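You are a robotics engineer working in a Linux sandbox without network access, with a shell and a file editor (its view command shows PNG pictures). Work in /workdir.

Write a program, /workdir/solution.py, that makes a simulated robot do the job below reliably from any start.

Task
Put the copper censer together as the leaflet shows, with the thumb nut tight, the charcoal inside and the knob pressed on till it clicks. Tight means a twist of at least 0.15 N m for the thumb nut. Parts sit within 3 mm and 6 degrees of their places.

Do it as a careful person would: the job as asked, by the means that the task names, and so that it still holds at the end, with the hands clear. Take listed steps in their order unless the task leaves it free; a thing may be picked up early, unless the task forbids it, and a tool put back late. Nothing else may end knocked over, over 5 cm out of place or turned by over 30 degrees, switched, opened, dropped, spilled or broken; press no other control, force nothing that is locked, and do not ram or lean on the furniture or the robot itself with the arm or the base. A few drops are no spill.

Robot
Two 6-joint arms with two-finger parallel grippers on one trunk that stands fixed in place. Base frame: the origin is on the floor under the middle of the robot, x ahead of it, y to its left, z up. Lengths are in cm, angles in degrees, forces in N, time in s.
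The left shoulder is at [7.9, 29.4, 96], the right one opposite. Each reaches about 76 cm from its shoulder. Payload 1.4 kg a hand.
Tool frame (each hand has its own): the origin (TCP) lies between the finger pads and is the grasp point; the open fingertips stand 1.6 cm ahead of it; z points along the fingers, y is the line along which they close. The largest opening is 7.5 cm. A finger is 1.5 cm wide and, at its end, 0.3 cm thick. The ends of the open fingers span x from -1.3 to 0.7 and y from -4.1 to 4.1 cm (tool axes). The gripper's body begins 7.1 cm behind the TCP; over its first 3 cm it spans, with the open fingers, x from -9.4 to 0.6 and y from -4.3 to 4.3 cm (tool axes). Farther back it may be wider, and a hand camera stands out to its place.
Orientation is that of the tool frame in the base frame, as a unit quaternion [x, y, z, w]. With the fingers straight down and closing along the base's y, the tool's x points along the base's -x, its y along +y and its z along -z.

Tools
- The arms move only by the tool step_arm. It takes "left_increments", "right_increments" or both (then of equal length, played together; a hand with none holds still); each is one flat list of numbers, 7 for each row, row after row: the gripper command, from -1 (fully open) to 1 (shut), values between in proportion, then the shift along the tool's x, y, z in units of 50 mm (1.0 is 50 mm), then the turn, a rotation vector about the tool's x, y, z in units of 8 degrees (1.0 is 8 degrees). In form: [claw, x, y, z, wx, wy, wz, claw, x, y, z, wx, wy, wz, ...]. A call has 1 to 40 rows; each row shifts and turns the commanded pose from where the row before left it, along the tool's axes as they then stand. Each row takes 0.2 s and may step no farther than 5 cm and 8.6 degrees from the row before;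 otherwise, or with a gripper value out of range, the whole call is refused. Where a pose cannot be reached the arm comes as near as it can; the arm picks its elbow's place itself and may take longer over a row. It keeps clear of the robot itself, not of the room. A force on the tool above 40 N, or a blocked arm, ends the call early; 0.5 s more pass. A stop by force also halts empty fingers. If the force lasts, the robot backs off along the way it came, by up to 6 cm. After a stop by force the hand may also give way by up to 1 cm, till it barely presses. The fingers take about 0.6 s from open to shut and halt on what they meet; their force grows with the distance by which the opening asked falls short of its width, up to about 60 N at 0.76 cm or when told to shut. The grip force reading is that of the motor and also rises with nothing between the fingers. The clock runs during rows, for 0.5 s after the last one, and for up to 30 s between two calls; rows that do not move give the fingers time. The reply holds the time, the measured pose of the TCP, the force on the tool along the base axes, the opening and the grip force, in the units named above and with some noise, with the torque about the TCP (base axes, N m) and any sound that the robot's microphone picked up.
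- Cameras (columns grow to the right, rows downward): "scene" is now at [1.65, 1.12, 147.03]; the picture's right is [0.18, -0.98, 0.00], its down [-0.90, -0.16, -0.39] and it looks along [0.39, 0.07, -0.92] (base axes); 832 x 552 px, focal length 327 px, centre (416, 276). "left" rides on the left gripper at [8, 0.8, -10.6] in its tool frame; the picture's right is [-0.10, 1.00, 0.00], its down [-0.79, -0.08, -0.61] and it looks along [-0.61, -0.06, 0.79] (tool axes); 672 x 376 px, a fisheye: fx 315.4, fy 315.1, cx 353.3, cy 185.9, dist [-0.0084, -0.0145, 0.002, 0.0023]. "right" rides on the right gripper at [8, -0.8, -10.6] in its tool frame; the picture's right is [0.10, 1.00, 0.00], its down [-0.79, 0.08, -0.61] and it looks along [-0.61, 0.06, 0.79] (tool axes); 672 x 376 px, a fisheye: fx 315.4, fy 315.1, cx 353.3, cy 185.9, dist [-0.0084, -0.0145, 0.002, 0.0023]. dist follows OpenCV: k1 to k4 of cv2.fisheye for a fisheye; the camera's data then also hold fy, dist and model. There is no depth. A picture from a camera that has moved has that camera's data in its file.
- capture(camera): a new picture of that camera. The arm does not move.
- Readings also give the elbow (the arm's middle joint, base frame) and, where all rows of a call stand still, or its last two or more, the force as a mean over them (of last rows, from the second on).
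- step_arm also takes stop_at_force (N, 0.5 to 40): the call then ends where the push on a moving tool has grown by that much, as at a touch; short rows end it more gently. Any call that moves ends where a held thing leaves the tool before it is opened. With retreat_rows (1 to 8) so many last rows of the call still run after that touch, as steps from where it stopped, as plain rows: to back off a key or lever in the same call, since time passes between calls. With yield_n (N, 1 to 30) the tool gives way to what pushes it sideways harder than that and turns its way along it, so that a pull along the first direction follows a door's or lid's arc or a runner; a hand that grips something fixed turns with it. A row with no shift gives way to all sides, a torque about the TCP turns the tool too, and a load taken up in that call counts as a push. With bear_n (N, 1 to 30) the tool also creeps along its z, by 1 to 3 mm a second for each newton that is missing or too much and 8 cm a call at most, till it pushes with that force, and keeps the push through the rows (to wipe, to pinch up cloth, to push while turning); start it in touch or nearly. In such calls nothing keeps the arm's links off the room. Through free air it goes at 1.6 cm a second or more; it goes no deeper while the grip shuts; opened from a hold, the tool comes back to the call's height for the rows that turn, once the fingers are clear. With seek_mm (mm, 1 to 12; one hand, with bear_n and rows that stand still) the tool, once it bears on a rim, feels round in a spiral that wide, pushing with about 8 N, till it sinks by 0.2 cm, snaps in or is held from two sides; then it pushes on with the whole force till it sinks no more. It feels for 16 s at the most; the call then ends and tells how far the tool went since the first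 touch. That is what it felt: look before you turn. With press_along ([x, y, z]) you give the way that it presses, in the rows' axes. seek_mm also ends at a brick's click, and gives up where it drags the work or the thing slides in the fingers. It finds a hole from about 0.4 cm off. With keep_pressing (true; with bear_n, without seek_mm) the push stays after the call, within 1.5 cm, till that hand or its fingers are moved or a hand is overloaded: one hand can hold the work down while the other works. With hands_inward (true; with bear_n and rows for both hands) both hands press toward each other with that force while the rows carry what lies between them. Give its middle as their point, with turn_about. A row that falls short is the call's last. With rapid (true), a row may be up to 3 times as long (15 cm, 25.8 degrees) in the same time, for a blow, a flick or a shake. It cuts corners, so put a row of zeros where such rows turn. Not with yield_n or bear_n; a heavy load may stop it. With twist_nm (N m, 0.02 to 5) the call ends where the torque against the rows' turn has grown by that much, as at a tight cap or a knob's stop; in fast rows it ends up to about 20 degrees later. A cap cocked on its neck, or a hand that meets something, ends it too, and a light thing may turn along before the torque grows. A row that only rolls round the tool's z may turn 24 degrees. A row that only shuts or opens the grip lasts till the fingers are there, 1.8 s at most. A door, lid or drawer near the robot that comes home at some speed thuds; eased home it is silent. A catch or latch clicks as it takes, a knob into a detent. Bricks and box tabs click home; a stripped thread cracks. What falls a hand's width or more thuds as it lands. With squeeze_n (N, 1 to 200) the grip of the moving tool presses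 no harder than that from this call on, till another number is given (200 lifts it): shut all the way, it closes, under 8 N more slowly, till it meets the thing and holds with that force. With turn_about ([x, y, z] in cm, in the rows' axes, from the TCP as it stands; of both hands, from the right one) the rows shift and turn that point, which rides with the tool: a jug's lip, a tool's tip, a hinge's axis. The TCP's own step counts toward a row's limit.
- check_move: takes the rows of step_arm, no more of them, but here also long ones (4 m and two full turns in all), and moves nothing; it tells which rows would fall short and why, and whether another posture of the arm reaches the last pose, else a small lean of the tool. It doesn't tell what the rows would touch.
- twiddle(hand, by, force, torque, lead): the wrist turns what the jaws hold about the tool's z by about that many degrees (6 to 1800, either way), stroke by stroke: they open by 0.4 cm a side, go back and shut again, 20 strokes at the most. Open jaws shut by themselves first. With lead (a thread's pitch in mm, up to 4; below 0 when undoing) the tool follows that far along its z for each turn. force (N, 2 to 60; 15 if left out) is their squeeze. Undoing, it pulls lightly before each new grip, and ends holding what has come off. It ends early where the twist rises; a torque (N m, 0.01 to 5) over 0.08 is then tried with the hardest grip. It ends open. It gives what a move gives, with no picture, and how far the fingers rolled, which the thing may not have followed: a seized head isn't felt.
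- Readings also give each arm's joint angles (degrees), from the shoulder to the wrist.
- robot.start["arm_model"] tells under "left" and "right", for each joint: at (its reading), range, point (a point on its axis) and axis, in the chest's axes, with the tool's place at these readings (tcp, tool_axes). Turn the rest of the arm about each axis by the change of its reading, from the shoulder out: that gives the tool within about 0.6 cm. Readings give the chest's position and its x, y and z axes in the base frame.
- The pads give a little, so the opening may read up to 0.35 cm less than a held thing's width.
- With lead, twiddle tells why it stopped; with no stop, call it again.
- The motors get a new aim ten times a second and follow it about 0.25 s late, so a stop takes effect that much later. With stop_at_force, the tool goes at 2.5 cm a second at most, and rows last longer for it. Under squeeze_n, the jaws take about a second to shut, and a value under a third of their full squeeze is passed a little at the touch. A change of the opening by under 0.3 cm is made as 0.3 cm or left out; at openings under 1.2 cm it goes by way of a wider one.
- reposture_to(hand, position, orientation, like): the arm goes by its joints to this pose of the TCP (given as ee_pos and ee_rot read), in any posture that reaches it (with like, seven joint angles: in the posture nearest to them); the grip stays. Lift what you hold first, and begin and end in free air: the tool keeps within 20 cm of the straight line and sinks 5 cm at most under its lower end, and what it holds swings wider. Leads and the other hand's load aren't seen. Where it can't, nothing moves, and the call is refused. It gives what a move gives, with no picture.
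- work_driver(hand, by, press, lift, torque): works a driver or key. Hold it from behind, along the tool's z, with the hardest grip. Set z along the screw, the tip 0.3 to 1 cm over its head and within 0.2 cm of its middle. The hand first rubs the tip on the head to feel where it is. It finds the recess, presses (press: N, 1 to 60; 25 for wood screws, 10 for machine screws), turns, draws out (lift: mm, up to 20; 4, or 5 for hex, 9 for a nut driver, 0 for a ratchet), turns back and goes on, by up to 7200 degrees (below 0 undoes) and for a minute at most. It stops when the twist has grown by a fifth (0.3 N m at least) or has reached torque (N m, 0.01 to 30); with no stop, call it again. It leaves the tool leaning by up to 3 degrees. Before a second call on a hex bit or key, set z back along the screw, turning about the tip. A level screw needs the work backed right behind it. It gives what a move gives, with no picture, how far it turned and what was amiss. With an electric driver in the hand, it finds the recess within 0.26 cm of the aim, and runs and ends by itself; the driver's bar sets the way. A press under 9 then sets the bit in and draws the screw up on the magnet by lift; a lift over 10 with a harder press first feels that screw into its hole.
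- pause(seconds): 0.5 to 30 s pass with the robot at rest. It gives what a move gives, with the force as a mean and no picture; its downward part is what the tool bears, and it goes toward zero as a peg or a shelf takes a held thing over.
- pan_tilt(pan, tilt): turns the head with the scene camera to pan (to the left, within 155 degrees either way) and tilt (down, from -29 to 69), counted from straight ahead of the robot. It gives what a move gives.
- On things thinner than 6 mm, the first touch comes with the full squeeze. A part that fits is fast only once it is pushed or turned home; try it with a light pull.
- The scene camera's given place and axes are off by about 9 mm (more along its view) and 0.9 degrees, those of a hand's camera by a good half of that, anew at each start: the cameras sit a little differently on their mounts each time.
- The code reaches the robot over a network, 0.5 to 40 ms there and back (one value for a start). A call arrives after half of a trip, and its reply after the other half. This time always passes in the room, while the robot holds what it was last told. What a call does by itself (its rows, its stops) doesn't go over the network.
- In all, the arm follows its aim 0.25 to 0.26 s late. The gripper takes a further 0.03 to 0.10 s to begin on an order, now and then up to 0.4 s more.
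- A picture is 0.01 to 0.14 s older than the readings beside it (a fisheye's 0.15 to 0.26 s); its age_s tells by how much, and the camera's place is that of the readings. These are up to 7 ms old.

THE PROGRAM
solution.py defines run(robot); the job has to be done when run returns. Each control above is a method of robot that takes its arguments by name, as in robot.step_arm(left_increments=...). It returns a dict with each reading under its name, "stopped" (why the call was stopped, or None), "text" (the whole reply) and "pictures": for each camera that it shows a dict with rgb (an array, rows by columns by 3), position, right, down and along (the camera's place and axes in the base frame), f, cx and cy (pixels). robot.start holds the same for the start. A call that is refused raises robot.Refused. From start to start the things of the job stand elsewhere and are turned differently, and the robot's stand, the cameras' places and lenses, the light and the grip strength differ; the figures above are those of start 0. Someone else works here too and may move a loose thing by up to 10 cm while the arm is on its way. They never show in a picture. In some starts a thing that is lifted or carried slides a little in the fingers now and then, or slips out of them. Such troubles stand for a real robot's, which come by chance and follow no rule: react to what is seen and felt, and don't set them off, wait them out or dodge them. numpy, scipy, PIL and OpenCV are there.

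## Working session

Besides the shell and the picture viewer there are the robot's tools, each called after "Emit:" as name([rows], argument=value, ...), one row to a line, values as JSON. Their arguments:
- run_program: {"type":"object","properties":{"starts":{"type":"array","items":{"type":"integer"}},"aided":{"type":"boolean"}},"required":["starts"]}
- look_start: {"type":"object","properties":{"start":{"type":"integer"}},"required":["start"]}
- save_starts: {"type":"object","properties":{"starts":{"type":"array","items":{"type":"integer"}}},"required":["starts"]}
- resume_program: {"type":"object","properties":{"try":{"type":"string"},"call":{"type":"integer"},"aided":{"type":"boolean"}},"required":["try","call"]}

Start 0 reads:
t: 0.0
left_ee_pos: [34.41, 19.85, 96.04]
left_ee_rot: [0.006, 1.0, 0.007, 0.003]
left_wrist_force: [-0.4, 0.8, 0.2]
left_ft_torque: [0.01, 0.0, 0.03]
left_gripper_width: 7.49
left_gripper_force: 0.0
left_joint angles: [17.6, 15.6, 0.0, 91.1, 73.2, 90.8, 17.0]
left_elbow: [14.71, 27.21, 121.39]
right_ee_pos: [27.5, -44.36, 99.63]
right_ee_rot: [0.007, 1.0, -0.005, -0.008]
right_wrist_force: [-0.4, -0.3, -0.3]
right_ft_torque: [-0.03, -0.02, -0.01]
right_gripper_width: 7.49
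right_gripper_force: 0.1
right_joint angles: [-28.6, 5.8, 0.0, 94.9, 79.8, 90.9, -27.8]
right_elbow: [10.1, -32.2, 122.29]
chest position: [0.01, 0.0, 95.98]
chest axes: [[1.0, -0.0004, 0.0], [0.0004, 1.0, 0.0], [0.0, 0.0, 1.0]]
head pan, tilt: [10.1, 66.8]
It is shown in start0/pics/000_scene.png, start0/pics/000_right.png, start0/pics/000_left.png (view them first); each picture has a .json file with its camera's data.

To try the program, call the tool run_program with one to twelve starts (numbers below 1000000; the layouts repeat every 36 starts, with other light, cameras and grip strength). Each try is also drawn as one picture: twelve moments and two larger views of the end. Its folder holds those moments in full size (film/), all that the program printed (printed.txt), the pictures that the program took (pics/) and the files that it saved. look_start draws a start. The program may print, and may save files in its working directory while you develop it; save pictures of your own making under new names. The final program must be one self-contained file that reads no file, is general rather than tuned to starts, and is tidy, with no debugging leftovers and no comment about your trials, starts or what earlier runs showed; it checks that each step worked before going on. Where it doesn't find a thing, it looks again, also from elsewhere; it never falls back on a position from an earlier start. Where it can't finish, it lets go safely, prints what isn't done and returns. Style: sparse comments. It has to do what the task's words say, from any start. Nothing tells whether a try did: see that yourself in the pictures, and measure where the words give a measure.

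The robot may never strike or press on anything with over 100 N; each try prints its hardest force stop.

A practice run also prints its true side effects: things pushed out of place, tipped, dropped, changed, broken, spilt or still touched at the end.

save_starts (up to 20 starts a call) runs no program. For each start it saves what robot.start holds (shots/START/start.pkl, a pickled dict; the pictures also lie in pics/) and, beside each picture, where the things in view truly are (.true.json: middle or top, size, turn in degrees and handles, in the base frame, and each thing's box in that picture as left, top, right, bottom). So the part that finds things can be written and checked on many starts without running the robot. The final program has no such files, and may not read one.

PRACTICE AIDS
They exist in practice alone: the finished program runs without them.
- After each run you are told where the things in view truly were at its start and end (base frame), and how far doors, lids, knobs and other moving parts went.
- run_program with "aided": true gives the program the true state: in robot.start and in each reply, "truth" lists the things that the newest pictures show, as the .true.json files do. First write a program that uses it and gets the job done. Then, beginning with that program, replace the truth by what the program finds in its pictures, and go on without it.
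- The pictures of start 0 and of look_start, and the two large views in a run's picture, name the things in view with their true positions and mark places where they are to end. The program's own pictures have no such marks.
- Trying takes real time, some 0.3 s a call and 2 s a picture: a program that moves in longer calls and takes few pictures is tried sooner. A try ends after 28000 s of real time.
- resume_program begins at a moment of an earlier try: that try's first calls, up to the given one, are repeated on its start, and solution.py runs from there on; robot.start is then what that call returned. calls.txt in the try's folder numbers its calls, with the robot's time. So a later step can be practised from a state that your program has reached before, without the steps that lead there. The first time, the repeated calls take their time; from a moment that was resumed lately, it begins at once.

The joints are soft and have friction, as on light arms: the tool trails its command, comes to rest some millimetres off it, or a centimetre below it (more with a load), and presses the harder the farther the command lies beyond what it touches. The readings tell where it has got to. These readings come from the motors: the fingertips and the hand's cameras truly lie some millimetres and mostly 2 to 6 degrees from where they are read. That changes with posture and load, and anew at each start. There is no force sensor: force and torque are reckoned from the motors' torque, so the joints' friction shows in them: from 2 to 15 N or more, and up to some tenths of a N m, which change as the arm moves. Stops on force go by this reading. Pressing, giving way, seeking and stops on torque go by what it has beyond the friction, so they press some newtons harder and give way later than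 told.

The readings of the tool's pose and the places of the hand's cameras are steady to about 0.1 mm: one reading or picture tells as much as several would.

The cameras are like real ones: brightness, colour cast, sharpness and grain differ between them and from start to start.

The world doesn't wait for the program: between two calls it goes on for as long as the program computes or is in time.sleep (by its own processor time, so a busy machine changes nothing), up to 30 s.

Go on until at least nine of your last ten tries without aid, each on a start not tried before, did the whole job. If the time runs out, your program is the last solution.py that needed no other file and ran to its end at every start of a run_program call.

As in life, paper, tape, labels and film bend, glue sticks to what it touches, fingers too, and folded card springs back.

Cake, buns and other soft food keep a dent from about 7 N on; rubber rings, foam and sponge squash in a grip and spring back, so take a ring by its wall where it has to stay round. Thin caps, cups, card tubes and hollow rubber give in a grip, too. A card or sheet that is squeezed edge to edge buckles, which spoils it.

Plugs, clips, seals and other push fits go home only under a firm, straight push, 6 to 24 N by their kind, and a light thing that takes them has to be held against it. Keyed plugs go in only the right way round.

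```bash
cd /workdir; ls -laR . | head -50; for f in start0/pics/*.json; do echo $f; cat $f; echo; done; nproc; python3 -V
```

```text
.:
total 16
drwxr-xr-x  4 agent agent 4096 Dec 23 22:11 .
drwxr-xr-x 22 root  root  4096 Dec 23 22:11 ..
drwxr-xr-x  2 agent agent 4096 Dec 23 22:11 pics
drwxr-xr-x  3 agent agent 4096 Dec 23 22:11 start0

./pics:
total 8
drwxr-xr-x 2 agent agent 4096 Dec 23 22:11 .
drwxr-xr-x 4 agent agent 4096 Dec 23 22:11 ..

./start0:
total 12
drwxr-xr-x 3 agent agent 4096 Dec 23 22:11 .
drwxr-xr-x 4 agent agent 4096 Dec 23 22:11 ..
drwxr-xr-x 2 agent agent 4096 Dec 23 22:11 pics

./start0/pics:
total 1148
drwxr-xr-x 2 agent agent   4096 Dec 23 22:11 .
drwxr-xr-x 3 agent agent   4096 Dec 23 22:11 ..
-rw-r--r-- 1 agent agent    272 Jan  1  1970 000_left.json
-rw-r--r-- 1 agent agent 325031 Jan  1  1970 000_left.png
-rw-r--r-- 1 agent agent    272 Jan  1  1970 000_right.json
-rw-r--r-- 1 agent agent 305847 Jan  1  1970 000_right.png
-rw-r--r-- 1 agent agent    193 Jan  1  1970 000_scene.json
-rw-r--r-- 1 agent agent 517247 Jan  1  1970 000_scene.png
start0/pics/000_left.json
{"position": [26.35, 20.57, 106.62], "right": [0.1086, 0.9939, 0.0147], "down": [0.7826, -0.0946, 0.6153], "along": [0.613, -0.0554, -0.7882], "f": 315.4, "cx": 353.3, "cy": 185.9, "fy": 315.1, "dist": [-0.0084, -0.0145, 0.002, 0.0023], "model": "fisheye", "age_s": 0.241}
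start0/pics/000_right.json
{"position": [19.71, -44.96, 110.43], "right": [-0.0845, 0.9964, -0.0076], "down": [0.7974, 0.0723, 0.5992], "along": [0.5976, 0.0446, -0.8006], "f": 315.4, "cx": 353.3, "cy": 185.9, "fy": 315.1, "dist": [-0.0084, -0.0145, 0.002, 0.0023], "model": "fisheye", "age_s": 0.2}
start0/pics/000_scene.json
{"position": [1.65, 1.12, 147.03], "right": [0.1758, -0.9844, 0.0], "down": [-0.9048, -0.1616, -0.3939], "along": [0.3878, 0.0693, -0.9191], "f": 327.1, "cx": 416.0, "cy": 276.0, "age_s": 0.05}
2
Python 3.13.15
```

View /workdir/start0/pics/000_scene.png

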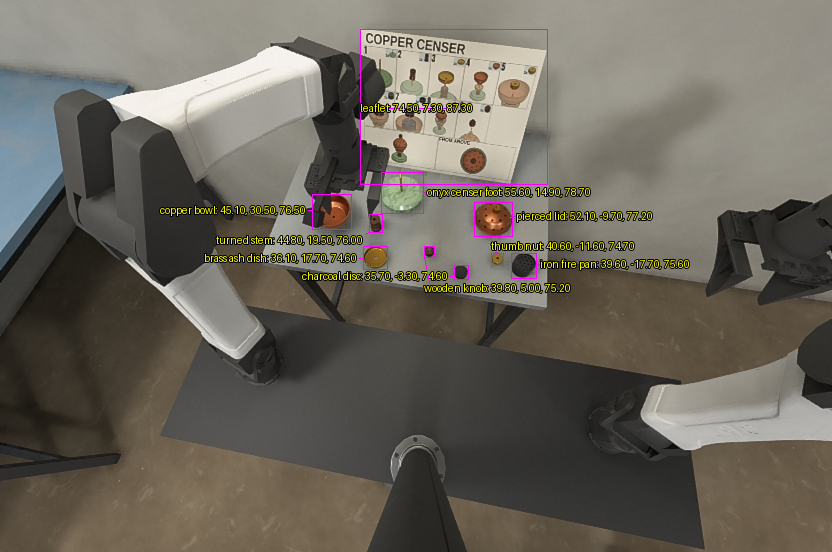

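View /workdir/start0/pics/000_right.png

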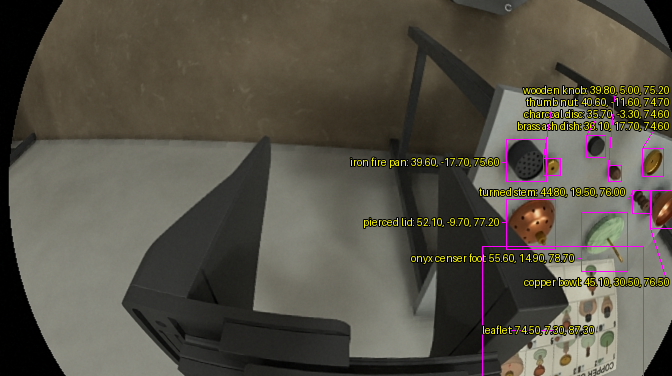

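View /workdir/start0/pics/000_left.png

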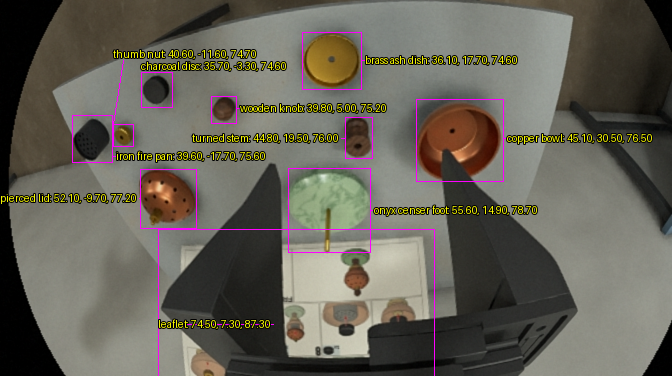

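Emit:
save_starts(starts=[0,1,2,3,4,5,6,7,8,9,10,11,12,13,14,15,16,17,18,19])

```text
shots/0: start.pkl, pics/000_scene.true.json, pics/000_right.true.json, pics/000_left.true.json
shots/1: start.pkl, pics/000_scene.true.json, pics/000_right.true.json, pics/000_left.true.json
shots/2: start.pkl, pics/000_scene.true.json, pics/000_right.true.json, pics/000_left.true.json
shots/3: start.pkl, pics/000_scene.true.json, pics/000_right.true.json, pics/000_left.true.json
shots/4: start.pkl, pics/000_scene.true.json, pics/000_right.true.json, pics/000_left.true.json
shots/5: start.pkl, pics/000_scene.true.json, pics/000_right.true.json, pics/000_left.true.json
shots/6: start.pkl, pics/000_scene.true.json, pics/000_right.true.json, pics/000_left.true.json
shots/7: start.pkl, pics/000_scene.true.json, pics/000_right.true.json, pics/000_left.true.json
shots/8: start.pkl, pics/000_scene.true.json, pics/000_right.true.json, pics/000_left.true.json
shots/9: start.pkl, pics/000_scene.true.json, pics/000_right.true.json, pics/000_left.true.json
shots/10: start.pkl, pics/000_scene.true.json, pics/000_right.true.json, pics/000_left.true.json
shots/11: start.pkl, pics/000_scene.true.json, pics/000_right.true.json, pics/000_left.true.json
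shots/12: start.pkl, pics/000_scene.true.json, pics/000_right.true.json, pics/000_left.true.json
shots/13: start.pkl, pics/000_scene.true.json, pics/000_right.true.json, pics/000_left.true.json
shots/14: start.pkl, pics/000_scene.true.json, pics/000_right.true.json, pics/000_left.true.json
shots/15: start.pkl, pics/000_scene.true.json, pics/000_right.true.json, pics/000_left.true.json
shots/16: start.pkl, pics/000_scene.true.json, pics/000_right.true.json, pics/000_left.true.json
shots/17: start.pkl, pics/000_scene.true.json, pics/000_right.true.json, pics/000_left.true.json
shots/18: start.pkl, pics/000_scene.true.json, pics/000_right.true.json, pics/000_left.true.json
shots/19: start.pkl, pics/000_scene.true.json, pics/000_right.true.json, pics/000_left.true.json
```

Emit:
save_starts(starts=[20,21,22,23,24,25,26,27,28,29,30,31,32,33,34,35])

```text
shots/20: start.pkl, pics/000_scene.true.json, pics/000_right.true.json, pics/000_left.true.json
shots/21: start.pkl, pics/000_scene.true.json, pics/000_right.true.json, pics/000_left.true.json
shots/22: start.pkl, pics/000_scene.true.json, pics/000_right.true.json, pics/000_left.true.json
shots/23: start.pkl, pics/000_scene.true.json, pics/000_right.true.json, pics/000_left.true.json
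shots/24: start.pkl, pics/000_scene.true.json, pics/000_right.true.json, pics/000_left.true.json
shots/25: start.pkl, pics/000_scene.true.json, pics/000_right.true.json, pics/000_left.true.json
shots/26: start.pkl, pics/000_scene.true.json, pics/000_right.true.json, pics/000_left.true.json
shots/27: start.pkl, pics/000_scene.true.json, pics/000_right.true.json, pics/000_left.true.json
shots/28: start.pkl, pics/000_scene.true.json, pics/000_right.true.json, pics/000_left.true.json
shots/29: start.pkl, pics/000_scene.true.json, pics/000_right.true.json, pics/000_left.true.json
shots/30: start.pkl, pics/000_scene.true.json, pics/000_right.true.json, pics/000_left.true.json
shots/31: start.pkl, pics/000_scene.true.json, pics/000_right.true.json, pics/000_left.true.json
shots/32: start.pkl, pics/000_scene.true.json, pics/000_right.true.json, pics/000_left.true.json
shots/33: start.pkl, pics/000_scene.true.json, pics/000_right.true.json, pics/000_left.true.json
shots/34: start.pkl, pics/000_scene.true.json, pics/000_right.true.json, pics/000_left.true.json
shots/35: start.pkl, pics/000_scene.true.json, pics/000_right.true.json, pics/000_left.true.json
```

```bash
cd /workdir; ls shots/0 shots/0/pics; cat shots/0/pics/000_scene.true.json; echo; python3 -c "
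import pickle
s=pickle.load(open('shots/0/start.pkl','rb'))
for k,v in s.items():
    if k=='pictures':
        for c,p in v.items(): print(c,{a:(b if a!='rgb' else b.shape) for a,b in p.items()})
    else: print(k,repr(v))
"; pip list 2>/dev/null; free -g
```

```text
shots/0:
pics
start.pkl

shots/0/pics:
000_left.json
000_left.png
000_left.true.json
000_right.json
000_right.png
000_right.true.json
000_scene.json
000_scene.png
000_scene.true.json
{"time_s": 0.0, "things": [{"name": "onyx censer foot", "centre": [55.6, 14.9, 78.7], "size": [11.2, 11.2, 9.3], "yaw": 86.0, "tilt": 0, "foot_top_z": [74.0, 83.3], "box": [381, 172, 423, 213]}, {"name": "turned stem", "centre": [44.8, 19.5, 76.0], "size": [2.8, 2.8, 4.0], "yaw": -1.0, "tilt": 0, "foot_top_z": [74.0, 78.0], "box": [369, 214, 382, 232]}, {"name": "brass ash dish", "centre": [36.1, 17.7, 74.6], "size": [5.8, 5.7, 1.2], "yaw": 154.0, "tilt": 0, "foot_top_z": [74.0, 75.2], "box": [363, 246, 387, 269]}, {"name": "copper bowl", "centre": [45.1, 30.5, 76.5], "size": [9.7, 9.7, 5.0], "yaw": 70.0, "tilt": 0, "foot_top_z": [74.0, 79.0], "box": [312, 194, 351, 229]}, {"name": "iron fire pan", "centre": [39.6, -17.7, 75.6], "size": [5.0, 4.9, 3.3], "yaw": 86.0, "tilt": 0, "foot_top_z": [74.0, 77.3], "box": [511, 253, 536, 278]}, {"name": "charcoal disc", "centre": [35.7, -3.3, 74.6], "size": [3.3, 3.3, 1.3], "yaw": 47.0, "tilt": 0, "foot_top_z": [74.0, 75.3], "box": [454, 265, 468, 279]}, {"name": "pierced lid", "centre": [52.1, -9.7, 77.2], "size": [9.9, 9.9, 6.5], "yaw": -58.0, "tilt": 0, "foot_top_z": [74.0, 80.5], "box": [474, 202, 512, 236]}, {"name": "thumb nut", "centre": [40.6, -11.6, 74.7], "size": [2.7, 2.7, 1.4], "yaw": -116.0, "tilt": 0, "foot_top_z": [74.0, 75.4], "box": [491, 253, 503, 265]}, {"name": "wooden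 knob", "centre": [39.8, 5.0, 75.2], "size": [2.5, 2.5, 2.5], "yaw": 122.0, "tilt": 0, "foot_top_z": [74.0, 76.5], "box": [424, 246, 434, 257]}, {"name": "leaflet", "centre": [74.5, 7.3, 87.3], "size": [42.0, 19.3, 26.5], "yaw": -91.0, "tilt": 0, "foot_top_z": [74.0, 100.5], "box": [360, 29, 547, 184]}]}
stopped None
text 't: 0.0\nleft_ee_pos: [34.41, 19.85, 96.04]\nleft_ee_rot: [0.006, 1.0, 0.007, 0.003]\nleft_wrist_force: [-0.4, 0.8, 0.2]\nleft_ft_torque: [0.01, 0.0, 0.03]\nleft_gripper_width: 7.49\nleft_gripper_force: 0.0\nleft_joint angles: [17.6, 15.6, 0.0, 91.1, 73.2, 90.8, 17.0]\nleft_elbow: [14.71, 27.21, 121.39]\nright_ee_pos: [27.5, -44.36, 99.63]\nright_ee_rot: [0.007, 1.0, -0.005, -0.008]\nright_wrist_force: [-0.4, -0.3, -0.3]\nright_ft_torque: [-0.03, -0.02, -0.01]\nright_gripper_width: 7.49\nright_gripper_force: 0.1\nright_joint angles: [-28.6, 5.8, 0.0, 94.9, 79.8, 90.9, -27.8]\nright_elbow: [10.1, -32.2, 122.29]\nchest position: [0.01, 0.0, 95.98]\nchest axes: [[1.0, -0.0004, 0.0], [0.0004, 1.0, 0.0], [0.0, 0.0, 1.0]]\nhead pan, tilt: [10.1, 66.8]'
t 0.0
left_ee_pos [34.41, 19.85, 96.04]
left_ee_rot [0.006, 1.0, 0.007, 0.003]
left_wrist_force [-0.4, 0.8, 0.2]
left_ft_torque [0.01, 0.0, 0.03]
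left_gripper_width 7.49
left_gripper_force 0.0
left_joint angles [17.6, 15.6, 0.0, 91.1, 73.2, 90.8, 17.0]
left_elbow [14.71, 27.21, 121.39]
right_ee_pos [27.5, -44.36, 99.63]
right_ee_rot [0.007, 1.0, -0.005, -0.008]
right_wrist_force [-0.4, -0.3, -0.3]
right_ft_torque [-0.03, -0.02, -0.01]
right_gripper_width 7.49
right_gripper_force 0.1
right_joint angles [-28.6, 5.8, 0.0, 94.9, 79.8, 90.9, -27.8]
right_elbow [10.1, -32.2, 122.29]
chest position [0.01, 0.0, 95.98]
chest axes [[1.0, -0.0004, 0.0], [0.0004, 1.0, 0.0], [0.0, 0.0, 1.0]]
head pan, tilt [10.1, 66.8]
scene {'position': array([  1.65,   1.12, 147.03]), 'right': array([ 0.1758, -0.9844,  0.    ]), 'down': array([-0.9048, -0.1616, -0.3939]), 'along': array([ 0.3878,  0.0693, -0.9191]), 'f': 327.1, 'cx': 416.0, 'cy': 276.0, 'age_s': 0.05, 'rgb': (552, 832, 3)}
right {'position': array([ 19.71, -44.96, 110.43]), 'right': array([-0.0845,  0.9964, -0.0076]), 'down': array([0.7974, 0.0723, 0.5992]), 'along': array([ 0.5976,  0.0446, -0.8006]), 'f': 315.4, 'cx': 353.3, 'cy': 185.9, 'fy': 315.1, 'dist': array([-0.0084, -0.0145,  0.002 ,  0.0023]), 'model': 'fisheye', 'age_s': 0.2, 'rgb': (376, 672, 3)}
left {'position': array([ 26.35,  20.57, 106.62]), 'right': array([0.1086, 0.9939, 0.0147]), 'down': array([ 0.7826, -0.0946,  0.6153]), 'along': array([ 0.613 , -0.0554, -0.7882]), 'f': 315.4, 'cx': 353.3, 'cy': 185.9, 'fy': 315.1, 'dist': array([-0.0084, -0.0145,  0.002 ,  0.0023]), 'model': 'fisheye', 'age_s': 0.241, 'rgb': (376, 672, 3)}
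arm_model {'left': {'at': [17.64, 15.65, 0.0, 91.1, 73.17, 90.81, 17.0], 'range': [[-148.0, 173.0], [-88.0, 118.0], [0.0, 0.0], [2.0, 175.0], [-88.0, 88.0], [2.0, 178.0], [-118.0, 118.0]], 'point': [[6.0, 30.0, -4.09], [7.91, 29.39, 0.0], [7.91, 29.39, 0.0], [14.69, 27.23, 25.42], [38.7, 19.6, 24.11], [42.47, 18.4, 16.71], [38.73, 19.64, 13.18]], 'axis': [[0.0, 0.0, -1.0], [0.3031, 0.953, 0.0], [0.0, 0.0, 0.0], [0.3031, 0.953, 0.0], [0.3031, 0.953, 0.0], [0.953, -0.3031, 0.0014], [-0.0056, -0.013, 0.9999]], 'slides': [False, False, False, False, False, False, False], 'tcp': [34.4, 19.86, 0.06], 'tool_axes': [[-0.9999, 0.0113, -0.0054], [0.0112, 0.9999, 0.0131], [0.0056, 0.013, -0.9999]]}, 'right': {'at': [-28.56, 5.81, 0.0, 94.94, 79.75, 90.93, -27.8], 'range': [[-148.0, 173.0], [-88.0, 118.0], [0.0, 0.0], [2.0, 175.0], [-88.0, 88.0], [2.0, 178.0], [-118.0, 118.0]], 'point': [[6.0, -30.0, -4.09], [7.76, -30.95, 0.0], [7.76, -30.95, 0.0], [10.11, -32.23, 26.26], [32.23, -44.27, 27.59], [35.64, -46.13, 20.15], [32.12, -44.28, 16.66]], 'axis': [[0.0, 0.0, 1.0], [0.4781, 0.8783, 0.0], [0.0, 0.0, 0.0], [0.4781, 0.8783, 0.0], [0.4781, 0.8783, 0.0], [-0.8783, 0.478, 0.0089], [-0.0156, -0.0099, -0.9998]], 'slides': [False, False, False, False, False, False, False], 'tcp': [27.51, -44.35, 3.63], 'tool_axes': [[-0.9998, 0.0132, 0.0154], [0.013, 0.9999, -0.0101], [-0.0156, -0.0099, -0.9998]]}}
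               total        used        free      shared  buff/cache   available
Mem:               3           0           3           0           0           3
Swap:              0           0           0
```

```bash
cd /workdir; cat > /tmp/a.py <<'E'
import json,pickle,numpy as np
for i in range(36):
    th={}
    for c in ['scene','left','right']:
        for t in json.load(open(f'shots/{i}/pics/000_{c}.true.json'))['things']:
            th[t['name']]=t
    s=pickle.load(open(f'shots/{i}/start.pkl','rb'))
    print(i, s['left_ee_pos'], s['right_ee_pos'], s['head pan, tilt'], s['chest position'])
    print('   ', ' | '.join(f"{n.split()[-1]} {t['centre'][0]:.0f},{t['centre'][1]:.0f} {t['size'][0]}x{t['size'][2]}" for n,t in sorted(th.items())), th['leaflet']['foot_top_z'][0])
E
python3 /tmp/a.py
```

```text
0 [34.41, 19.85, 96.04] [27.5, -44.36, 99.63] [10.1, 66.8] [0.01, 0.0, 95.98]
    dish 36,18 5.8x1.2 | disc 36,-3 3.3x1.3 | bowl 45,30 9.7x5.0 | pan 40,-18 5.0x3.3 | leaflet 74,7 42.0x26.5 | foot 56,15 11.2x9.3 | lid 52,-10 9.9x6.5 | nut 41,-12 2.7x1.4 | stem 45,20 2.8x4.0 | knob 40,5 2.5x2.5 74.0
1 [29.38, 15.82, 99.75] [30.59, -12.94, 96.07] [-5.2, 58.1] [0.0, -0.0, 96.01]Traceback (most recent call last):
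  File "/tmp/a.py", line 9, in <module>
    print('   ', ' | '.join(f"{n.split()[-1]} {t['centre'][0]:.0f},{t['centre'][1]:.0f} {t['size'][0]}x{t['size'][2]}" for n,t in sorted(th.items())), th['leaflet']['foot_top_z'][0])
                                                                                                                                                       ~~^^^^^^^^^^^
KeyError: 'leaflet'
```

```bash
cd /workdir; sed -i "s/, th\['leaflet'\]\['foot_top_z'\]\[0\])/, list(th.values())[0]['foot_top_z'][0])/" /tmp/a.py; python3 /tmp/a.py
```

```text
0 [34.41, 19.85, 96.04] [27.5, -44.36, 99.63] [10.1, 66.8] [0.01, 0.0, 95.98]
    dish 36,18 5.8x1.2 | disc 36,-3 3.3x1.3 | bowl 45,30 9.7x5.0 | pan 40,-18 5.0x3.3 | leaflet 74,7 42.0x26.5 | foot 56,15 11.2x9.3 | lid 52,-10 9.9x6.5 | nut 41,-12 2.7x1.4 | stem 45,20 2.8x4.0 | knob 40,5 2.5x2.5 74.0
1 [29.38, 15.82, 99.75] [30.59, -12.94, 96.07] [-5.2, 58.1] [0.0, -0.0, 96.01]
    dish 40,26 5.8x1.2 | disc 59,-10 3.3x1.3 | bowl 50,18 9.7x5.0 | pan 40,-18 5.0x3.3 | foot 48,2 11.2x9.3 | lid 62,-28 9.9x6.5 | nut 49,-11 2.7x1.4 | stem 36,10 2.8x4.0 | knob 36,20 2.5x2.5 74.0
2 [32.07, 8.13, 96.25] [33.81, -20.26, 96.1] [-1.8, 59.6] [0.01, -0.02, 96.01]
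    dish 36,22 5.8x1.2 | disc 36,-16 3.3x1.3 | bowl 49,21 9.7x5.0 | pan 36,-33 5.0x3.3 | leaflet 71,-4 42.0x26.5 | foot 48,-12 11.2x9.3 | lid 52,-31 9.9x6.5 | nut 34,13 2.7x1.4 | stem 54,10 2.8x4.0 | knob 46,2 2.5x2.5 74.0
3 [27.12, 3.42, 96.28] [29.05, -26.92, 101.91] [1.0, 64.6] [0.01, 0.01, 96.0]
    dish 34,18 5.8x1.2 | disc 57,-30 3.3x1.3 | bowl 51,-5 9.7x5.0 | pan 30,-26 5.0x3.3 | leaflet 68,-0 42.0x26.5 | foot 36,-11 11.2x9.3 | lid 32,-37 9.9x6.5 | nut 42,13 2.7x1.4 | stem 32,5 2.8x4.0 | knob 54,6 2.5x2.5 74.0
4 [31.8, 10.88, 96.07] [29.59, -15.16, 99.26] [13.2, 51.2] [0.01, -0.0, 96.01]
    dish 42,13 5.8x1.2 | disc 38,3 3.3x1.3 | bowl 52,31 9.7x5.0 | pan 37,-13 5.0x3.3 | leaflet 73,0 42.0x26.5 | foot 54,3 11.2x9.3 | lid 49,-15 9.9x6.5 | nut 58,-30 2.7x1.4 | stem 39,25 2.8x4.0 | knob 51,14 2.5x2.5 74.0
5 [28.13, 43.72, 100.72] [29.2, -15.3, 101.83] [-1.9, 58.0] [0.02, 0.0, 96.01]
    dish 38,17 5.8x1.2 | disc 41,-33 3.3x1.3 | bowl 57,23 9.7x5.0 | pan 57,-31 5.0x3.3 | foot 52,-4 11.2x9.3 | lid 46,-21 9.9x6.5 | nut 35,-3 2.7x1.4 | stem 54,12 2.8x4.0 | knob 36,9 2.5x2.5 74.0
6 [27.71, 44.04, 95.81] [33.2, -21.45, 99.17] [-0.2, 58.7] [-0.01, -0.01, 95.99]
    dish 43,23 5.8x1.2 | disc 49,-36 3.3x1.3 | bowl 63,22 9.7x5.0 | pan 40,-22 5.0x3.3 | foot 50,-5 11.2x9.3 | lid 54,-21 9.9x6.5 | nut 45,7 2.7x1.4 | stem 48,13 2.8x4.0 | knob 40,2 2.5x2.5 74.0
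7 [26.76, 45.08, 95.79] [34.39, -19.1, 96.1] [9.0, 49.7] [-0.01, 0.01, 96.0]
    dish 47,20 5.8x1.2 | disc 54,-39 3.3x1.3 | bowl 62,6 9.7x5.0 | pan 65,-4 5.0x3.3 | foot 56,-22 11.2x9.3 | lid 49,-5 9.9x6.5 | nut 48,12 2.7x1.4 | stem 45,5 2.8x4.0 | knob 56,16 2.5x2.5 74.0
8 [32.14, 8.25, 96.28] [37.0, -20.32, 96.12] [-2.6, 59.9] [0.0, -0.02, 96.01]
    dish 34,10 5.8x1.2 | disc 32,-32 3.3x1.3 | bowl 51,17 9.7x5.0 | pan 38,-0 5.0x3.3 | leaflet 70,-6 42.0x26.5 | foot 51,-1 11.2x9.3 | lid 45,-26 9.9x6.5 | nut 32,-20 2.7x1.4 | stem 31,-11 2.8x4.0 | knob 46,-17 2.5x2.5 74.0
9 [31.26, 11.07, 98.83] [30.05, -14.21, 101.54] [0.5, 61.7] [0.02, 0.01, 95.97]
    dish 36,3 5.8x1.2 | disc 33,-8 3.3x1.3 | bowl 38,23 9.7x5.0 | pan 28,-20 5.0x3.3 | leaflet 69,-2 42.0x26.5 | foot 50,10 11.2x9.3 | lid 48,-23 9.9x6.5 | nut 29,-1 2.7x1.4 | stem 47,-2 2.8x4.0 | knob 37,13 2.5x2.5 74.0
10 [31.16, 12.16, 96.15] [33.52, -20.66, 96.06] [-4.6, 55.2] [0.01, -0.0, 96.0]
    dish 45,20 5.8x1.2 | disc 53,-37 3.3x1.3 | bowl 60,17 9.7x5.0 | pan 55,-27 5.0x3.3 | foot 46,-14 11.2x9.3 | lid 59,-0 9.9x6.5 | nut 45,-29 2.7x1.4 | stem 44,7 2.8x4.0 | knob 49,-1 2.5x2.5 74.0
11 [31.39, 10.48, 96.17] [29.78, -14.84, 99.2] [4.6, 56.7] [0.0, -0.01, 96.01]
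    dish 42,26 5.8x1.2 | disc 40,-17 3.3x1.3 | bowl 57,23 9.7x5.0 | pan 52,-11 5.0x3.3 | foot 53,7 11.2x9.3 | lid 65,-25 9.9x6.5 | nut 49,-34 2.7x1.4 | stem 39,7 2.8x4.0 | knob 39,-1 2.5x2.5 74.0
12 [25.74, 46.76, 99.63] [32.03, -9.3, 96.1] [11.2, 58.9] [0.0, -0.01, 95.98]
    dish 40,20 5.8x1.2 | disc 43,-22 3.3x1.3 | bowl 61,31 9.7x5.0 | pan 38,-15 5.0x3.3 | leaflet 74,1 42.0x26.5 | foot 54,4 11.2x9.3 | lid 54,-16 9.9x6.5 | nut 35,-8 2.7x1.4 | stem 55,19 2.8x4.0 | knob 52,14 2.5x2.5 74.0
13 [34.5, 19.06, 96.14] [32.03, -8.33, 96.13] [4.9, 59.6] [-0.0, 0.0, 96.0]
    dish 36,19 5.8x1.2 | disc 57,-2 3.3x1.3 | bowl 48,27 9.7x5.0 | pan 40,-23 5.0x3.3 | leaflet 72,10 42.0x26.5 | foot 48,13 11.2x9.3 | lid 53,-11 9.9x6.5 | nut 35,-4 2.7x1.4 | stem 41,2 2.8x4.0 | knob 57,22 2.5x2.5 74.0
14 [30.87, 12.09, 96.14] [30.0, -14.29, 100.64] [9.1, 60.4] [-0.01, 0.01, 96.01]
    dish 37,2 5.8x1.2 | disc 35,-16 3.3x1.3 | bowl 46,27 9.7x5.0 | pan 64,-20 5.0x3.3 | leaflet 68,16 42.0x26.5 | foot 50,7 11.2x9.3 | lid 46,-19 9.9x6.5 | nut 52,-7 2.7x1.4 | stem 36,23 2.8x4.0 | knob 37,13 2.5x2.5 74.0
15 [27.09, 44.79, 95.87] [34.98, -18.44, 96.08] [2.6, 58.8] [-0.0, 0.01, 96.01]
    dish 35,15 5.8x1.2 | disc 49,-15 3.3x1.3 | bowl 48,23 9.7x5.0 | pan 40,-28 5.0x3.3 | foot 50,1 11.2x9.3 | lid 64,-30 9.9x6.5 | nut 56,13 2.7x1.4 | stem 56,32 2.8x4.0 | knob 40,23 2.5x2.5 74.0
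16 [29.78, 15.58, 99.45] [30.2, -13.93, 101.54] [12.4, 52.9] [0.01, 0.02, 96.01]
    dish 40,16 5.8x1.2 | disc 40,-29 3.3x1.3 | bowl 52,7 9.7x5.0 | pan 44,-8 5.0x3.3 | foot 59,-7 11.2x9.3 | lid 62,-23 9.9x6.5 | nut 51,-21 2.7x1.4 | stem 42,2 2.8x4.0 | knob 57,20 2.5x2.5 74.0
17 [30.88, 12.17, 96.15] [34.34, -19.46, 96.09] [-1.1, 62.5] [0.0, 0.0, 96.01]
    dish 38,9 5.8x1.2 | disc 35,-23 3.3x1.3 | bowl 31,26 9.7x5.0 | pan 39,-15 5.0x3.3 | leaflet 70,7 42.0x26.5 | foot 51,-2 11.2x9.3 | lid 52,-16 9.9x6.5 | nut 32,-10 2.7x1.4 | stem 56,18 2.8x4.0 | knob 45,17 2.5x2.5 74.0
18 [25.63, 46.85, 101.43] [26.73, -45.36, 98.79] [24.7, 63.8] [-0.01, 0.0, 96.01]
    dish 37,5 5.8x1.2 | disc 34,-2 3.3x1.3 | bowl 40,28 9.7x5.0 | pan 56,-23 5.0x3.3 | foot 50,10 11.2x9.3 | lid 50,-9 9.9x6.5 | nut 38,-15 2.7x1.4 | stem 51,30 2.8x4.0 | knob 36,19 2.5x2.5 74.0
19 [32.33, 8.7, 96.1] [33.27, -21.51, 96.07] [1.5, 58.7] [-0.0, 0.0, 95.99]
    dish 34,10 5.8x1.2 | disc 36,-36 3.3x1.3 | bowl 44,26 9.7x5.0 | pan 43,-27 5.0x3.3 | leaflet 71,8 42.0x26.5 | foot 52,-8 11.2x9.3 | lid 53,-27 9.9x6.5 | nut 53,2 2.7x1.4 | stem 42,-10 2.8x4.0 | knob 53,8 2.5x2.5 74.0
20 [34.64, 19.11, 96.08] [28.52, -42.66, 95.97] [6.3, 54.4] [-0.02, 0.01, 96.0]
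    dish 40,26 5.8x1.2 | disc 42,-16 3.3x1.3 | bowl 49,4 9.7x5.0 | pan 38,-26 5.0x3.3 | foot 53,23 11.2x9.3 | lid 52,-20 9.9x6.5 | nut 50,-29 2.7x1.4 | stem 45,-9 2.8x4.0 | knob 41,19 2.5x2.5 74.0
21 [29.43, 41.53, 96.05] [28.51, -17.3, 99.39] [-16.6, 51.9] [0.02, 0.0, 95.99]
    dish 38,4 5.8x1.2 | disc 48,-44 3.3x1.3 | bowl 52,4 9.7x5.0 | pan 39,-30 5.0x3.3 | foot 48,-12 11.2x9.3 | lid 56,-28 9.9x6.5 | nut 48,-27 2.7x1.4 | stem 43,16 2.8x4.0 | knob 58,14 2.5x2.5 74.0
22 [26.15, 7.02, 100.88] [32.73, -21.96, 100.12] [-13.2, 60.1] [-0.0, -0.01, 95.99]
    dish 45,17 5.8x1.2 | disc 48,-37 3.3x1.3 | bowl 33,-17 9.7x5.0 | pan 32,-29 5.0x3.3 | leaflet 67,-6 42.0x26.5 | foot 47,-9 11.2x9.3 | lid 48,-26 9.9x6.5 | nut 30,-39 2.7x1.4 | stem 33,19 2.8x4.0 | knob 44,1 2.5x2.5 74.0
23 [23.92, 48.02, 102.0] [26.6, -6.66, 99.64] [3.9, 44.7] [-0.01, -0.0, 96.01]
    dish 44,24 5.8x1.2 | disc 54,-22 3.3x1.3 | bowl 57,24 9.7x5.0 | pan 43,-24 5.0x3.3 | foot 48,4 11.2x9.3 | lid 49,-12 9.9x6.5 | nut 55,15 2.7x1.4 | stem 37,35 2.8x4.0 | knob 53,34 2.5x2.5 74.0
24 [26.26, 45.9, 101.73] [26.12, -46.35, 98.27] [6.2, 46.8] [0.01, -0.0, 95.99]
    dish 51,25 5.8x1.2 | disc 68,-34 3.3x1.3 | bowl 57,14 9.7x5.0 | pan 44,-25 5.0x3.3 | foot 46,1 11.2x9.3 | lid 59,-23 9.9x6.5 | nut 60,0 2.7x1.4 | stem 53,-14 2.8x4.0 | knob 44,19 2.5x2.5 74.0
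25 [28.47, 17.89, 100.08] [26.67, -6.79, 99.99] [17.9, 62.8] [-0.0, 0.01, 96.0]
    dish 29,14 5.8x1.2 | disc 47,-11 3.3x1.3 | bowl 47,32 9.7x5.0 | pan 33,-15 5.0x3.3 | leaflet 63,3 42.0x26.5 | foot 47,6 11.2x9.3 | lid 44,20 9.9x6.5 | nut 38,9 2.7x1.4 | stem 29,29 2.8x4.0 | knob 32,22 2.5x2.5 74.0
26 [26.0, 8.9, 99.06] [27.65, -18.7, 101.19] [-2.6, 56.3] [-0.02, 0.02, 96.0]
    dish 46,18 5.8x1.2 | disc 41,-24 3.3x1.3 | bowl 59,10 9.7x5.0 | pan 50,-27 5.0x3.3 | foot 50,-4 11.2x9.3 | lid 61,-27 9.9x6.5 | nut 63,-14 2.7x1.4 | stem 41,-16 2.8x4.0 | knob 40,1 2.5x2.5 74.0
27 [29.75, 26.01, 102.91] [26.93, -4.55, 96.07] [10.0, 58.9] [0.0, -0.01, 96.0]
    dish 54,46 5.8x1.2 | disc 45,-4 3.3x1.3 | bowl 35,27 9.7x5.0 | pan 37,4 5.0x3.3 | foot 54,10 11.2x9.3 | lid 56,-5 9.9x6.5 | nut 36,12 2.7x1.4 | stem 57,28 2.8x4.0 | knob 49,23 2.5x2.5 74.0
28 [25.26, 47.68, 95.8] [32.14, -9.67, 96.0] [-9.5, 46.5] [-0.01, 0.02, 96.0]
    dish 47,22 5.8x1.2 | disc 55,-10 3.3x1.3 | bowl 59,24 9.7x5.0 | pan 62,2 5.0x3.3 | foot 46,3 11.2x9.3 | lid 48,-21 9.9x6.5 | nut 48,16 2.7x1.4 | stem 49,31 2.8x4.0 | knob 62,9 2.5x2.5 74.0
29 [26.97, 45.36, 100.48] [30.5, -13.12, 96.04] [-0.3, 57.4] [-0.0, 0.01, 96.0]
    dish 42,24 5.8x1.2 | disc 52,-16 3.3x1.3 | bowl 56,16 9.7x5.0 | pan 59,-10 5.0x3.3 | foot 47,-4 11.2x9.3 | lid 51,-26 9.9x6.5 | nut 40,-26 2.7x1.4 | stem 69,20 2.8x4.0 | knob 41,11 2.5x2.5 74.0
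30 [29.63, 40.49, 98.86] [31.78, -28.61, 101.02] [-24.0, 63.1] [-0.01, -0.0, 96.02]
    dish 37,16 5.8x1.2 | disc 43,-16 3.3x1.3 | bowl 55,5 9.7x5.0 | pan 36,-34 5.0x3.3 | foot 56,-13 11.2x9.3 | lid 56,-28 9.9x6.5 | nut 33,-6 2.7x1.4 | stem 40,1 2.8x4.0 | knob 46,-2 2.5x2.5 74.0
31 [31.1, 12.13, 96.1] [30.7, -12.33, 96.08] [0.2, 49.1] [0.01, 0.01, 96.0]
    dish 49,24 5.8x1.2 | disc 55,-19 3.3x1.3 | bowl 63,17 9.7x5.0 | pan 46,-18 5.0x3.3 | foot 51,3 11.2x9.3 | lid 67,-9 9.9x6.5 | nut 48,-7 2.7x1.4 | stem 54,32 2.8x4.0 | knob 66,6 2.5x2.5 74.0
32 [27.76, 43.97, 99.39] [28.97, -16.36, 100.93] [1.6, 59.5] [-0.01, -0.0, 96.01]
    dish 40,11 5.8x1.2 | disc 51,-20 3.3x1.3 | bowl 57,17 9.7x5.0 | pan 41,-20 5.0x3.3 | foot 49,-2 11.2x9.3 | lid 56,-31 9.9x6.5 | nut 34,-23 2.7x1.4 | stem 37,25 2.8x4.0 | knob 49,15 2.5x2.5 74.0
33 [28.98, 16.64, 100.81] [32.13, -8.46, 96.14] [5.2, 57.5] [-0.0, 0.01, 96.0]
    dish 42,29 5.8x1.2 | disc 60,-6 3.3x1.3 | bowl 60,29 9.7x5.0 | pan 58,-25 5.0x3.3 | foot 47,9 11.2x9.3 | lid 49,-8 9.9x6.5 | nut 59,11 2.7x1.4 | stem 59,2 2.8x4.0 | knob 46,23 2.5x2.5 74.0
34 [28.62, 42.63, 95.8] [23.27, -49.52, 101.19] [1.6, 46.8] [0.01, 0.01, 96.0]
    dish 53,22 5.8x1.2 | disc 44,-34 3.3x1.3 | bowl 58,3 9.7x5.0 | pan 59,-30 5.0x3.3 | foot 44,-10 11.2x9.3 | lid 48,-23 9.9x6.5 | nut 42,8 2.7x1.4 | stem 62,19 2.8x4.0 | knob 45,1 2.5x2.5 74.0
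35 [30.25, 13.45, 96.06] [27.46, -44.77, 95.82] [20.3, 64.2] [-0.0, -0.01, 95.99]
    dish 34,20 5.8x1.2 | disc 42,-25 3.3x1.3 | bowl 40,31 9.7x5.0 | pan 51,-21 5.0x3.3 | leaflet 67,3 42.0x26.5 | foot 49,7 11.2x9.3 | lid 45,-10 9.9x6.5 | nut 32,-12 2.7x1.4 | stem 30,33 2.8x4.0 | knob 42,19 2.5x2.5 74.0
```

```bash
cd /workdir; python3 -c "
from PIL import Image
im=Image.open('shots/18/pics/000_scene.png'); print(im.size)
ims=[Image.open(f'shots/{i}/pics/000_scene.png').crop((166,0,666,330)) for i in [23,24,28,34,7,31]]
W=Image.new('RGB',(1500,660))
for k,i in enumerate(ims): W.paste(i,((k%3)*500,(k//3)*330))
W.save('pics/m1.png')
"
```

```text
(832, 552)
```

View /workdir/pics/m1.png

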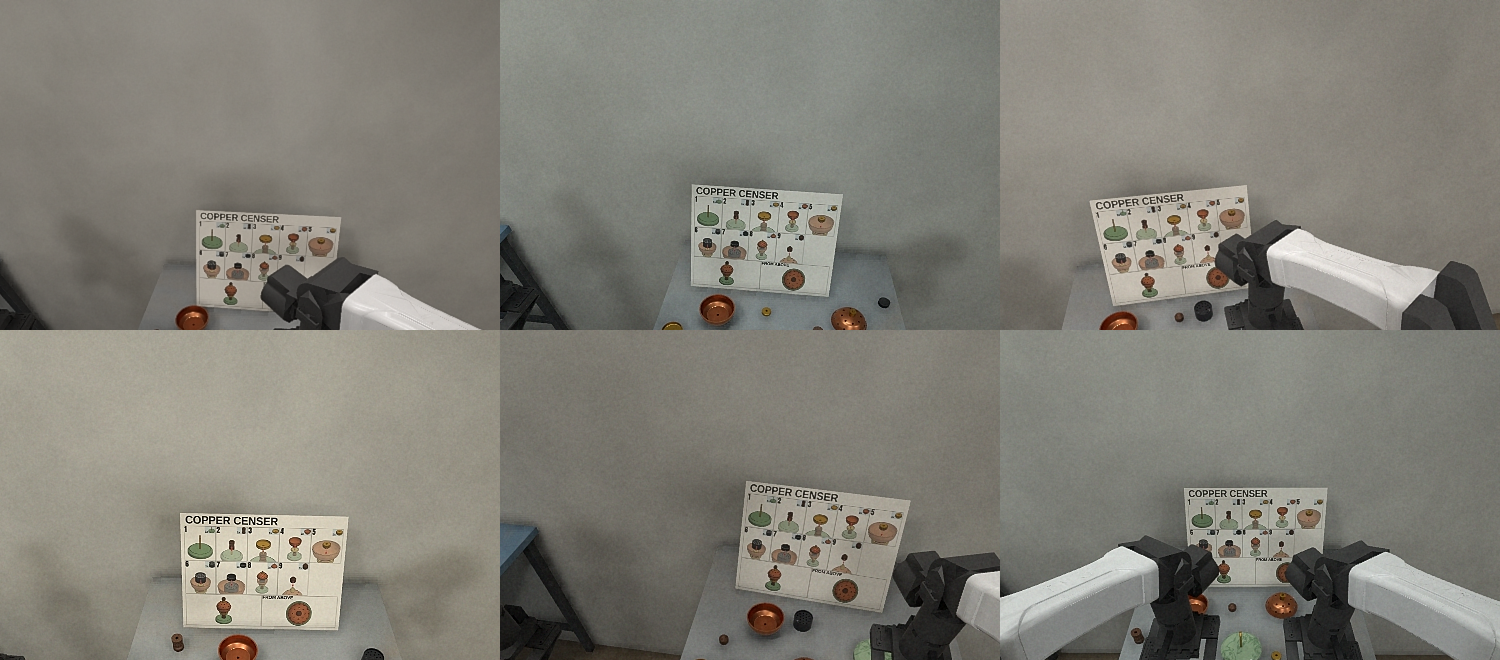

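```bash
mkdir -p /workdir/dev; cd /workdir; cat > dev/base.py <<'E'
import time, pickle
import numpy as np, cv2
from scipy.spatial.transform import Rotation as Rot
np.set_printoptions(precision=2, suppress=True, linewidth=160)

def down(yaw=0.0, pitch=0.0, roll=0.0):
    R0 = np.diag([-1.0, 1.0, -1.0])
    return Rot.from_euler('ZYX', [yaw, -pitch, roll], degrees=True).as_matrix() @ R0

class Bot:
    def __init__(s, robot):
        s.robot = robot; s.r = robot.start; s.claw = {'left': -1.0, 'right': -1.0}; s.log=[]
    def pose(s, h):
        return np.array(s.r[h+'_ee_pos'], float), Rot.from_quat(s.r[h+'_ee_rot']).as_matrix()
    def rows(s, h, p0, R0, p1, R1, step=2.5, astep=6.0, n=None):
        rv = Rot.from_matrix(R0.T @ R1).as_rotvec(degrees=True)
        n = n or max(1, int(np.ceil(max(np.linalg.norm(p1-p0)/step, np.linalg.norm(rv)/astep))))
        out = []; R = R0
        for i in range(n):
            out += [s.claw[h], *(R.T @ (p1-p0)/n/5), *(rv/n/8)]
            R = R @ Rot.from_rotvec(rv/n, degrees=True).as_matrix()
        return [float(v) for v in out]
    def call(s, name, **k):
        t=time.time()
        s.r = getattr(s.robot, name)(**k)
        s.log.append((name,k,{a:b for a,b in s.r.items()}))
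        s.dt=time.time()-t
        return s.r
    def move(s, h, p, R, step=2.5, **k):
        p0, R0 = s.pose(h)
        s.call('step_arm', **{h+'_increments': s.rows(h, p0, R0, np.array(p,float), R, step)}, **k)
        p1, R1 = s.pose(h)
        print('move', h, np.array(p), 'err', p1-p, Rot.from_matrix(R1@R.T).as_rotvec(degrees=True), 'F', s.r[h+'_wrist_force'], s.r['stopped'], list(s.r.get('pictures',{})), round(s.dt,1))
E
cat dev/base.py > solution.py; cat >> solution.py <<'E'

def run(robot):
    b = Bot(robot)
    T = {t['name'].split()[-1]: np.array(t['centre']) for t in robot.start['truth']}
    print(T)
    b.move('left', [40, 15, 98], down(0, 25))
    print(b.r['text'])
    for y in (19, 7, -4):
        b.move('left', [58, y, 90], down(0, 25))
        b.move('left', [58, y, 90], down(0, 25))
        r=b.call('capture', camera='left'); print(r['text'], b.dt)
    b.move('left', [58, 7, 85], down(0, 25))
    b.call('capture', camera='left')
    b.move('left', [45, 10, 95], down(0, 0))
    for n in ['dish','stem','bowl','foot','knob']:
        for dz,pitch in ((7,0),(6,30)):
            b.move('left', T[n]+[0,0,dz+2], down(0,pitch))
            b.call('capture', camera='left')
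    b.move('left', [35, 30, 100], down(0, 0))
    b.move('right', [35, -15, 95], down(0, 0))
    for n in ['disc','nut','pan','lid']:
        for dz,pitch in ((5,0),(5,30)):
            b.move('right', T[n]+[0,0,dz+2], down(0,pitch))
            b.call('capture', camera='right')
    b.move('right', [35, -30, 100], down(0, 0))
E
```

```text
(no output)
```

Emit:
run_program(starts=[0], aided=true)

```text
start 0: the program crashed; ended at 5 s after 4 calls; force stops 0; side effects: none; picture: runs/003_start0/film.png
truly, at the start (base frame, cm): onyx censer foot middle [55.6, 14.9, 78.7], turned 86.0 degrees; turned stem middle [44.8, 19.5, 76.0], turned -1.0 degrees; brass ash dish middle [36.1, 17.7, 74.6], turned 154.0 degrees; copper bowl middle [45.1, 30.5, 76.5], turned 70.0 degrees; iron fire pan middle [39.6, -17.7, 75.6], turned 86.0 degrees; charcoal disc middle [35.7, -3.3, 74.6], turned 47.0 degrees; pierced lid middle [52.1, -9.7, 77.2], turned -58.0 degrees; thumb nut middle [40.6, -11.6, 74.7], turned -116.0 degrees; wooden knob middle [39.8, 5.0, 75.2], turned 122.0 degrees; leaflet middle [74.5, 7.3, 87.3], turned -91.0 degrees
truly, at the end (base frame, cm): onyx censer foot middle [55.6, 14.9, 78.7], turned 86.0 degrees; turned stem middle [44.8, 19.5, 76.0], turned -1.0 degrees; brass ash dish middle [36.1, 17.7, 74.6], turned 154.0 degrees; copper bowl middle [45.1, 30.5, 76.5], turned 70.0 degrees; iron fire pan middle [39.6, -17.7, 75.6], turned 86.0 degrees; charcoal disc middle [35.7, -3.3, 74.6], turned 47.0 degrees; pierced lid middle [52.1, -9.7, 77.2], turned -58.0 degrees; thumb nut middle [40.6, -11.6, 74.7], turned -116.0 degrees; wooden knob middle [39.8, 5.0, 75.2], turned 122.0 degrees; leaflet middle [74.5,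 7.3, 87.3], turned -91.0 degrees
{'foot': array([55.6, 14.9, 78.7]), 'stem': array([44.8, 19.5, 76. ]), 'dish': array([36.1, 17.7, 74.6]), 'bowl': array([45.1, 30.5, 76.5]), 'pan': array([ 39.6, -17.7,  75.6]), 'disc': array([35.7, -3.3, 74.6]), 'lid': array([52.1, -9.7, 77.2]), 'nut': array([ 40.6, -11.6,  74.7]), 'knob': array([39.8,  5. , 75.2]), 'leaflet': array([74.5,  7.3, 87.3])}
move left [40 15 98] err [-0.32  0.04 -0.55] [-0.16  2.63 -0.86] F [3.5, -1.4, 1.0] None [] 0.8
t: 1.6
left_ee_pos: [39.68, 15.04, 97.45]
left_ee_rot: [0.007, 0.981, -0.003, 0.194]
left_wrist_force: [3.5, -1.4, 1.0]
left_ft_torque: [-0.04, 0.07, -0.06]
left_gripper_width: 7.49
left_gripper_force: 0.2
left_joint angles: [25.3, 10.8, 0.0, 94.1, 54.5, 98.9, 22.8]
left_elbow: [12.31, 27.0, 121.9]
right_ee_pos: [27.51, -44.35, 99.63]
right_ee_rot: [0.006, 1.0, -0.005, -0.008]
right_wrist_force: [-0.5, 0.1, -0.5]
right_ft_torque: [0.01, 0.0, 0.0]
right_gripper_width: 7.49
right_gripper_force: 0.1
right_joint angles: [-28.5, 5.8, 0.0, 94.9, 79.8, 90.9, -27.8]
right_elbow: [10.1, -32.2, 122.29]
left joints allow a turn about the tool's z of: [150.0, -90.0]
chest position: [0.01, 0.0, 95.98]
chest axes: [[1.0, 0.0, 0.0], [0.0, 1.0, 0.0], [0.0, 0.0, 1.0]]
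head pan, tilt: [10.1, 66.8]
move left [58 19 90] err [0.65 0.17 2.09] [ 0.14 -3.85  2.03] F [-7.1, 1.9, -1.5] None [] 1.1
move left [58 19 90] err [ 0.07 -0.08  0.36] [ 0.02 -0.65 -0.11] F [-4.2, 0.8, -0.6] None [] 0.3
taken 2.8621230125427246
Traceback (most recent call last):
  File "solution.py", line 42, in run
    b.move('left', [58, y, 90], down(0, 25))
    ~~~~~~^^^^^^^^^^^^^^^^^^^^^^^^^^^^^^^^^^
  File "solution.py", line 30, in move
    p0, R0 = s.pose(h)
             ~~~~~~^^^
  File "solution.py", line 14, in pose
    return np.array(s.r[h+'_ee_pos'], float), Rot.from_quat(s.r[h+'_ee_rot']).as_matrix()
                    ~~~^^^^^^^^^^^^^
KeyError: 'left_ee_pos'
```

```bash
cd /workdir; python3 - <<'E'
s=open('dev/base.py').read()
s=s.replace("""        s.r = getattr(s.robot, name)(**k)
        s.log.append((name,k,{a:b for a,b in s.r.items()}))
        s.dt=time.time()-t
        return s.r""","""        r = getattr(s.robot, name)(**k)
        if 'left_ee_pos' in r: s.r = r
        s.log.append((name,k,r))
        s.dt=time.time()-t
        return r""")
open('dev/base.py','w').write(s)
t=open('solution.py').read()
t=t[t.index('def run'):]
t=t.replace("r=b.call('capture', camera='left'); print(r['text'], b.dt)","r=b.call('capture', camera='left'); print(r.keys(), b.dt)")
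t=t.replace("    b.move('left', [45, 10, 95], down(0, 0))\n","""    b.move('left', [45, 10, 95], down(0, 0))
    for i in range(4):
        b.call('step_arm', left_increments=[-1,0,0,0,0,0,0]*2); print('zero', b.pose('left')[0], b.r['left_wrist_force'])
    for i in range(8):
        b.call('step_arm', left_increments=[-1,0,0.02,0,0,0,0]); print('y+1mm', b.pose('left')[0], b.r['left_wrist_force'])
    for i in range(8):
        b.call('step_arm', left_increments=[-1,0,-0.02,0,0,0,0]); print('y-1mm', b.pose('left')[0], b.r['left_wrist_force'])
    for i in range(8):
        b.call('step_arm', left_increments=[-1,0,0,0.02,0,0,0]); print('z-1mm', b.pose('left')[0], b.r['left_wrist_force'])
    for i in range(8):
        b.call('step_arm', left_increments=[-1,0,0,-0.02,0,0,0]); print('z+1mm', b.pose('left')[0], b.r['left_wrist_force'])
""")
t+="    pickle.dump(b.log, open('log.pkl','wb'))\n"
open('solution.py','w').write(s+'\n'+t)
E
cat runs/003_start0/calls.txt; ls -R runs/003_start0
```

```text
1 1.6 s step_arm
2 3.9 s step_arm
3 4.7 s step_arm
4 4.7 s capture
runs/003_start0:
calls.txt
film
film.png
pics
printed.txt
solution.py

runs/003_start0/film:
00_0s.png
01_0s.png
02_0s.png
03_0s.png
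04_0s.png
05_0s.png
06_5s.png
07_5s.png
08_5s.png
09_5s.png
10_5s.png
11_5s.png

runs/003_start0/pics:
000_left.json
000_left.png
000_right.json
000_right.png
000_scene.json
000_scene.png
004_left.json
004_left.png
```

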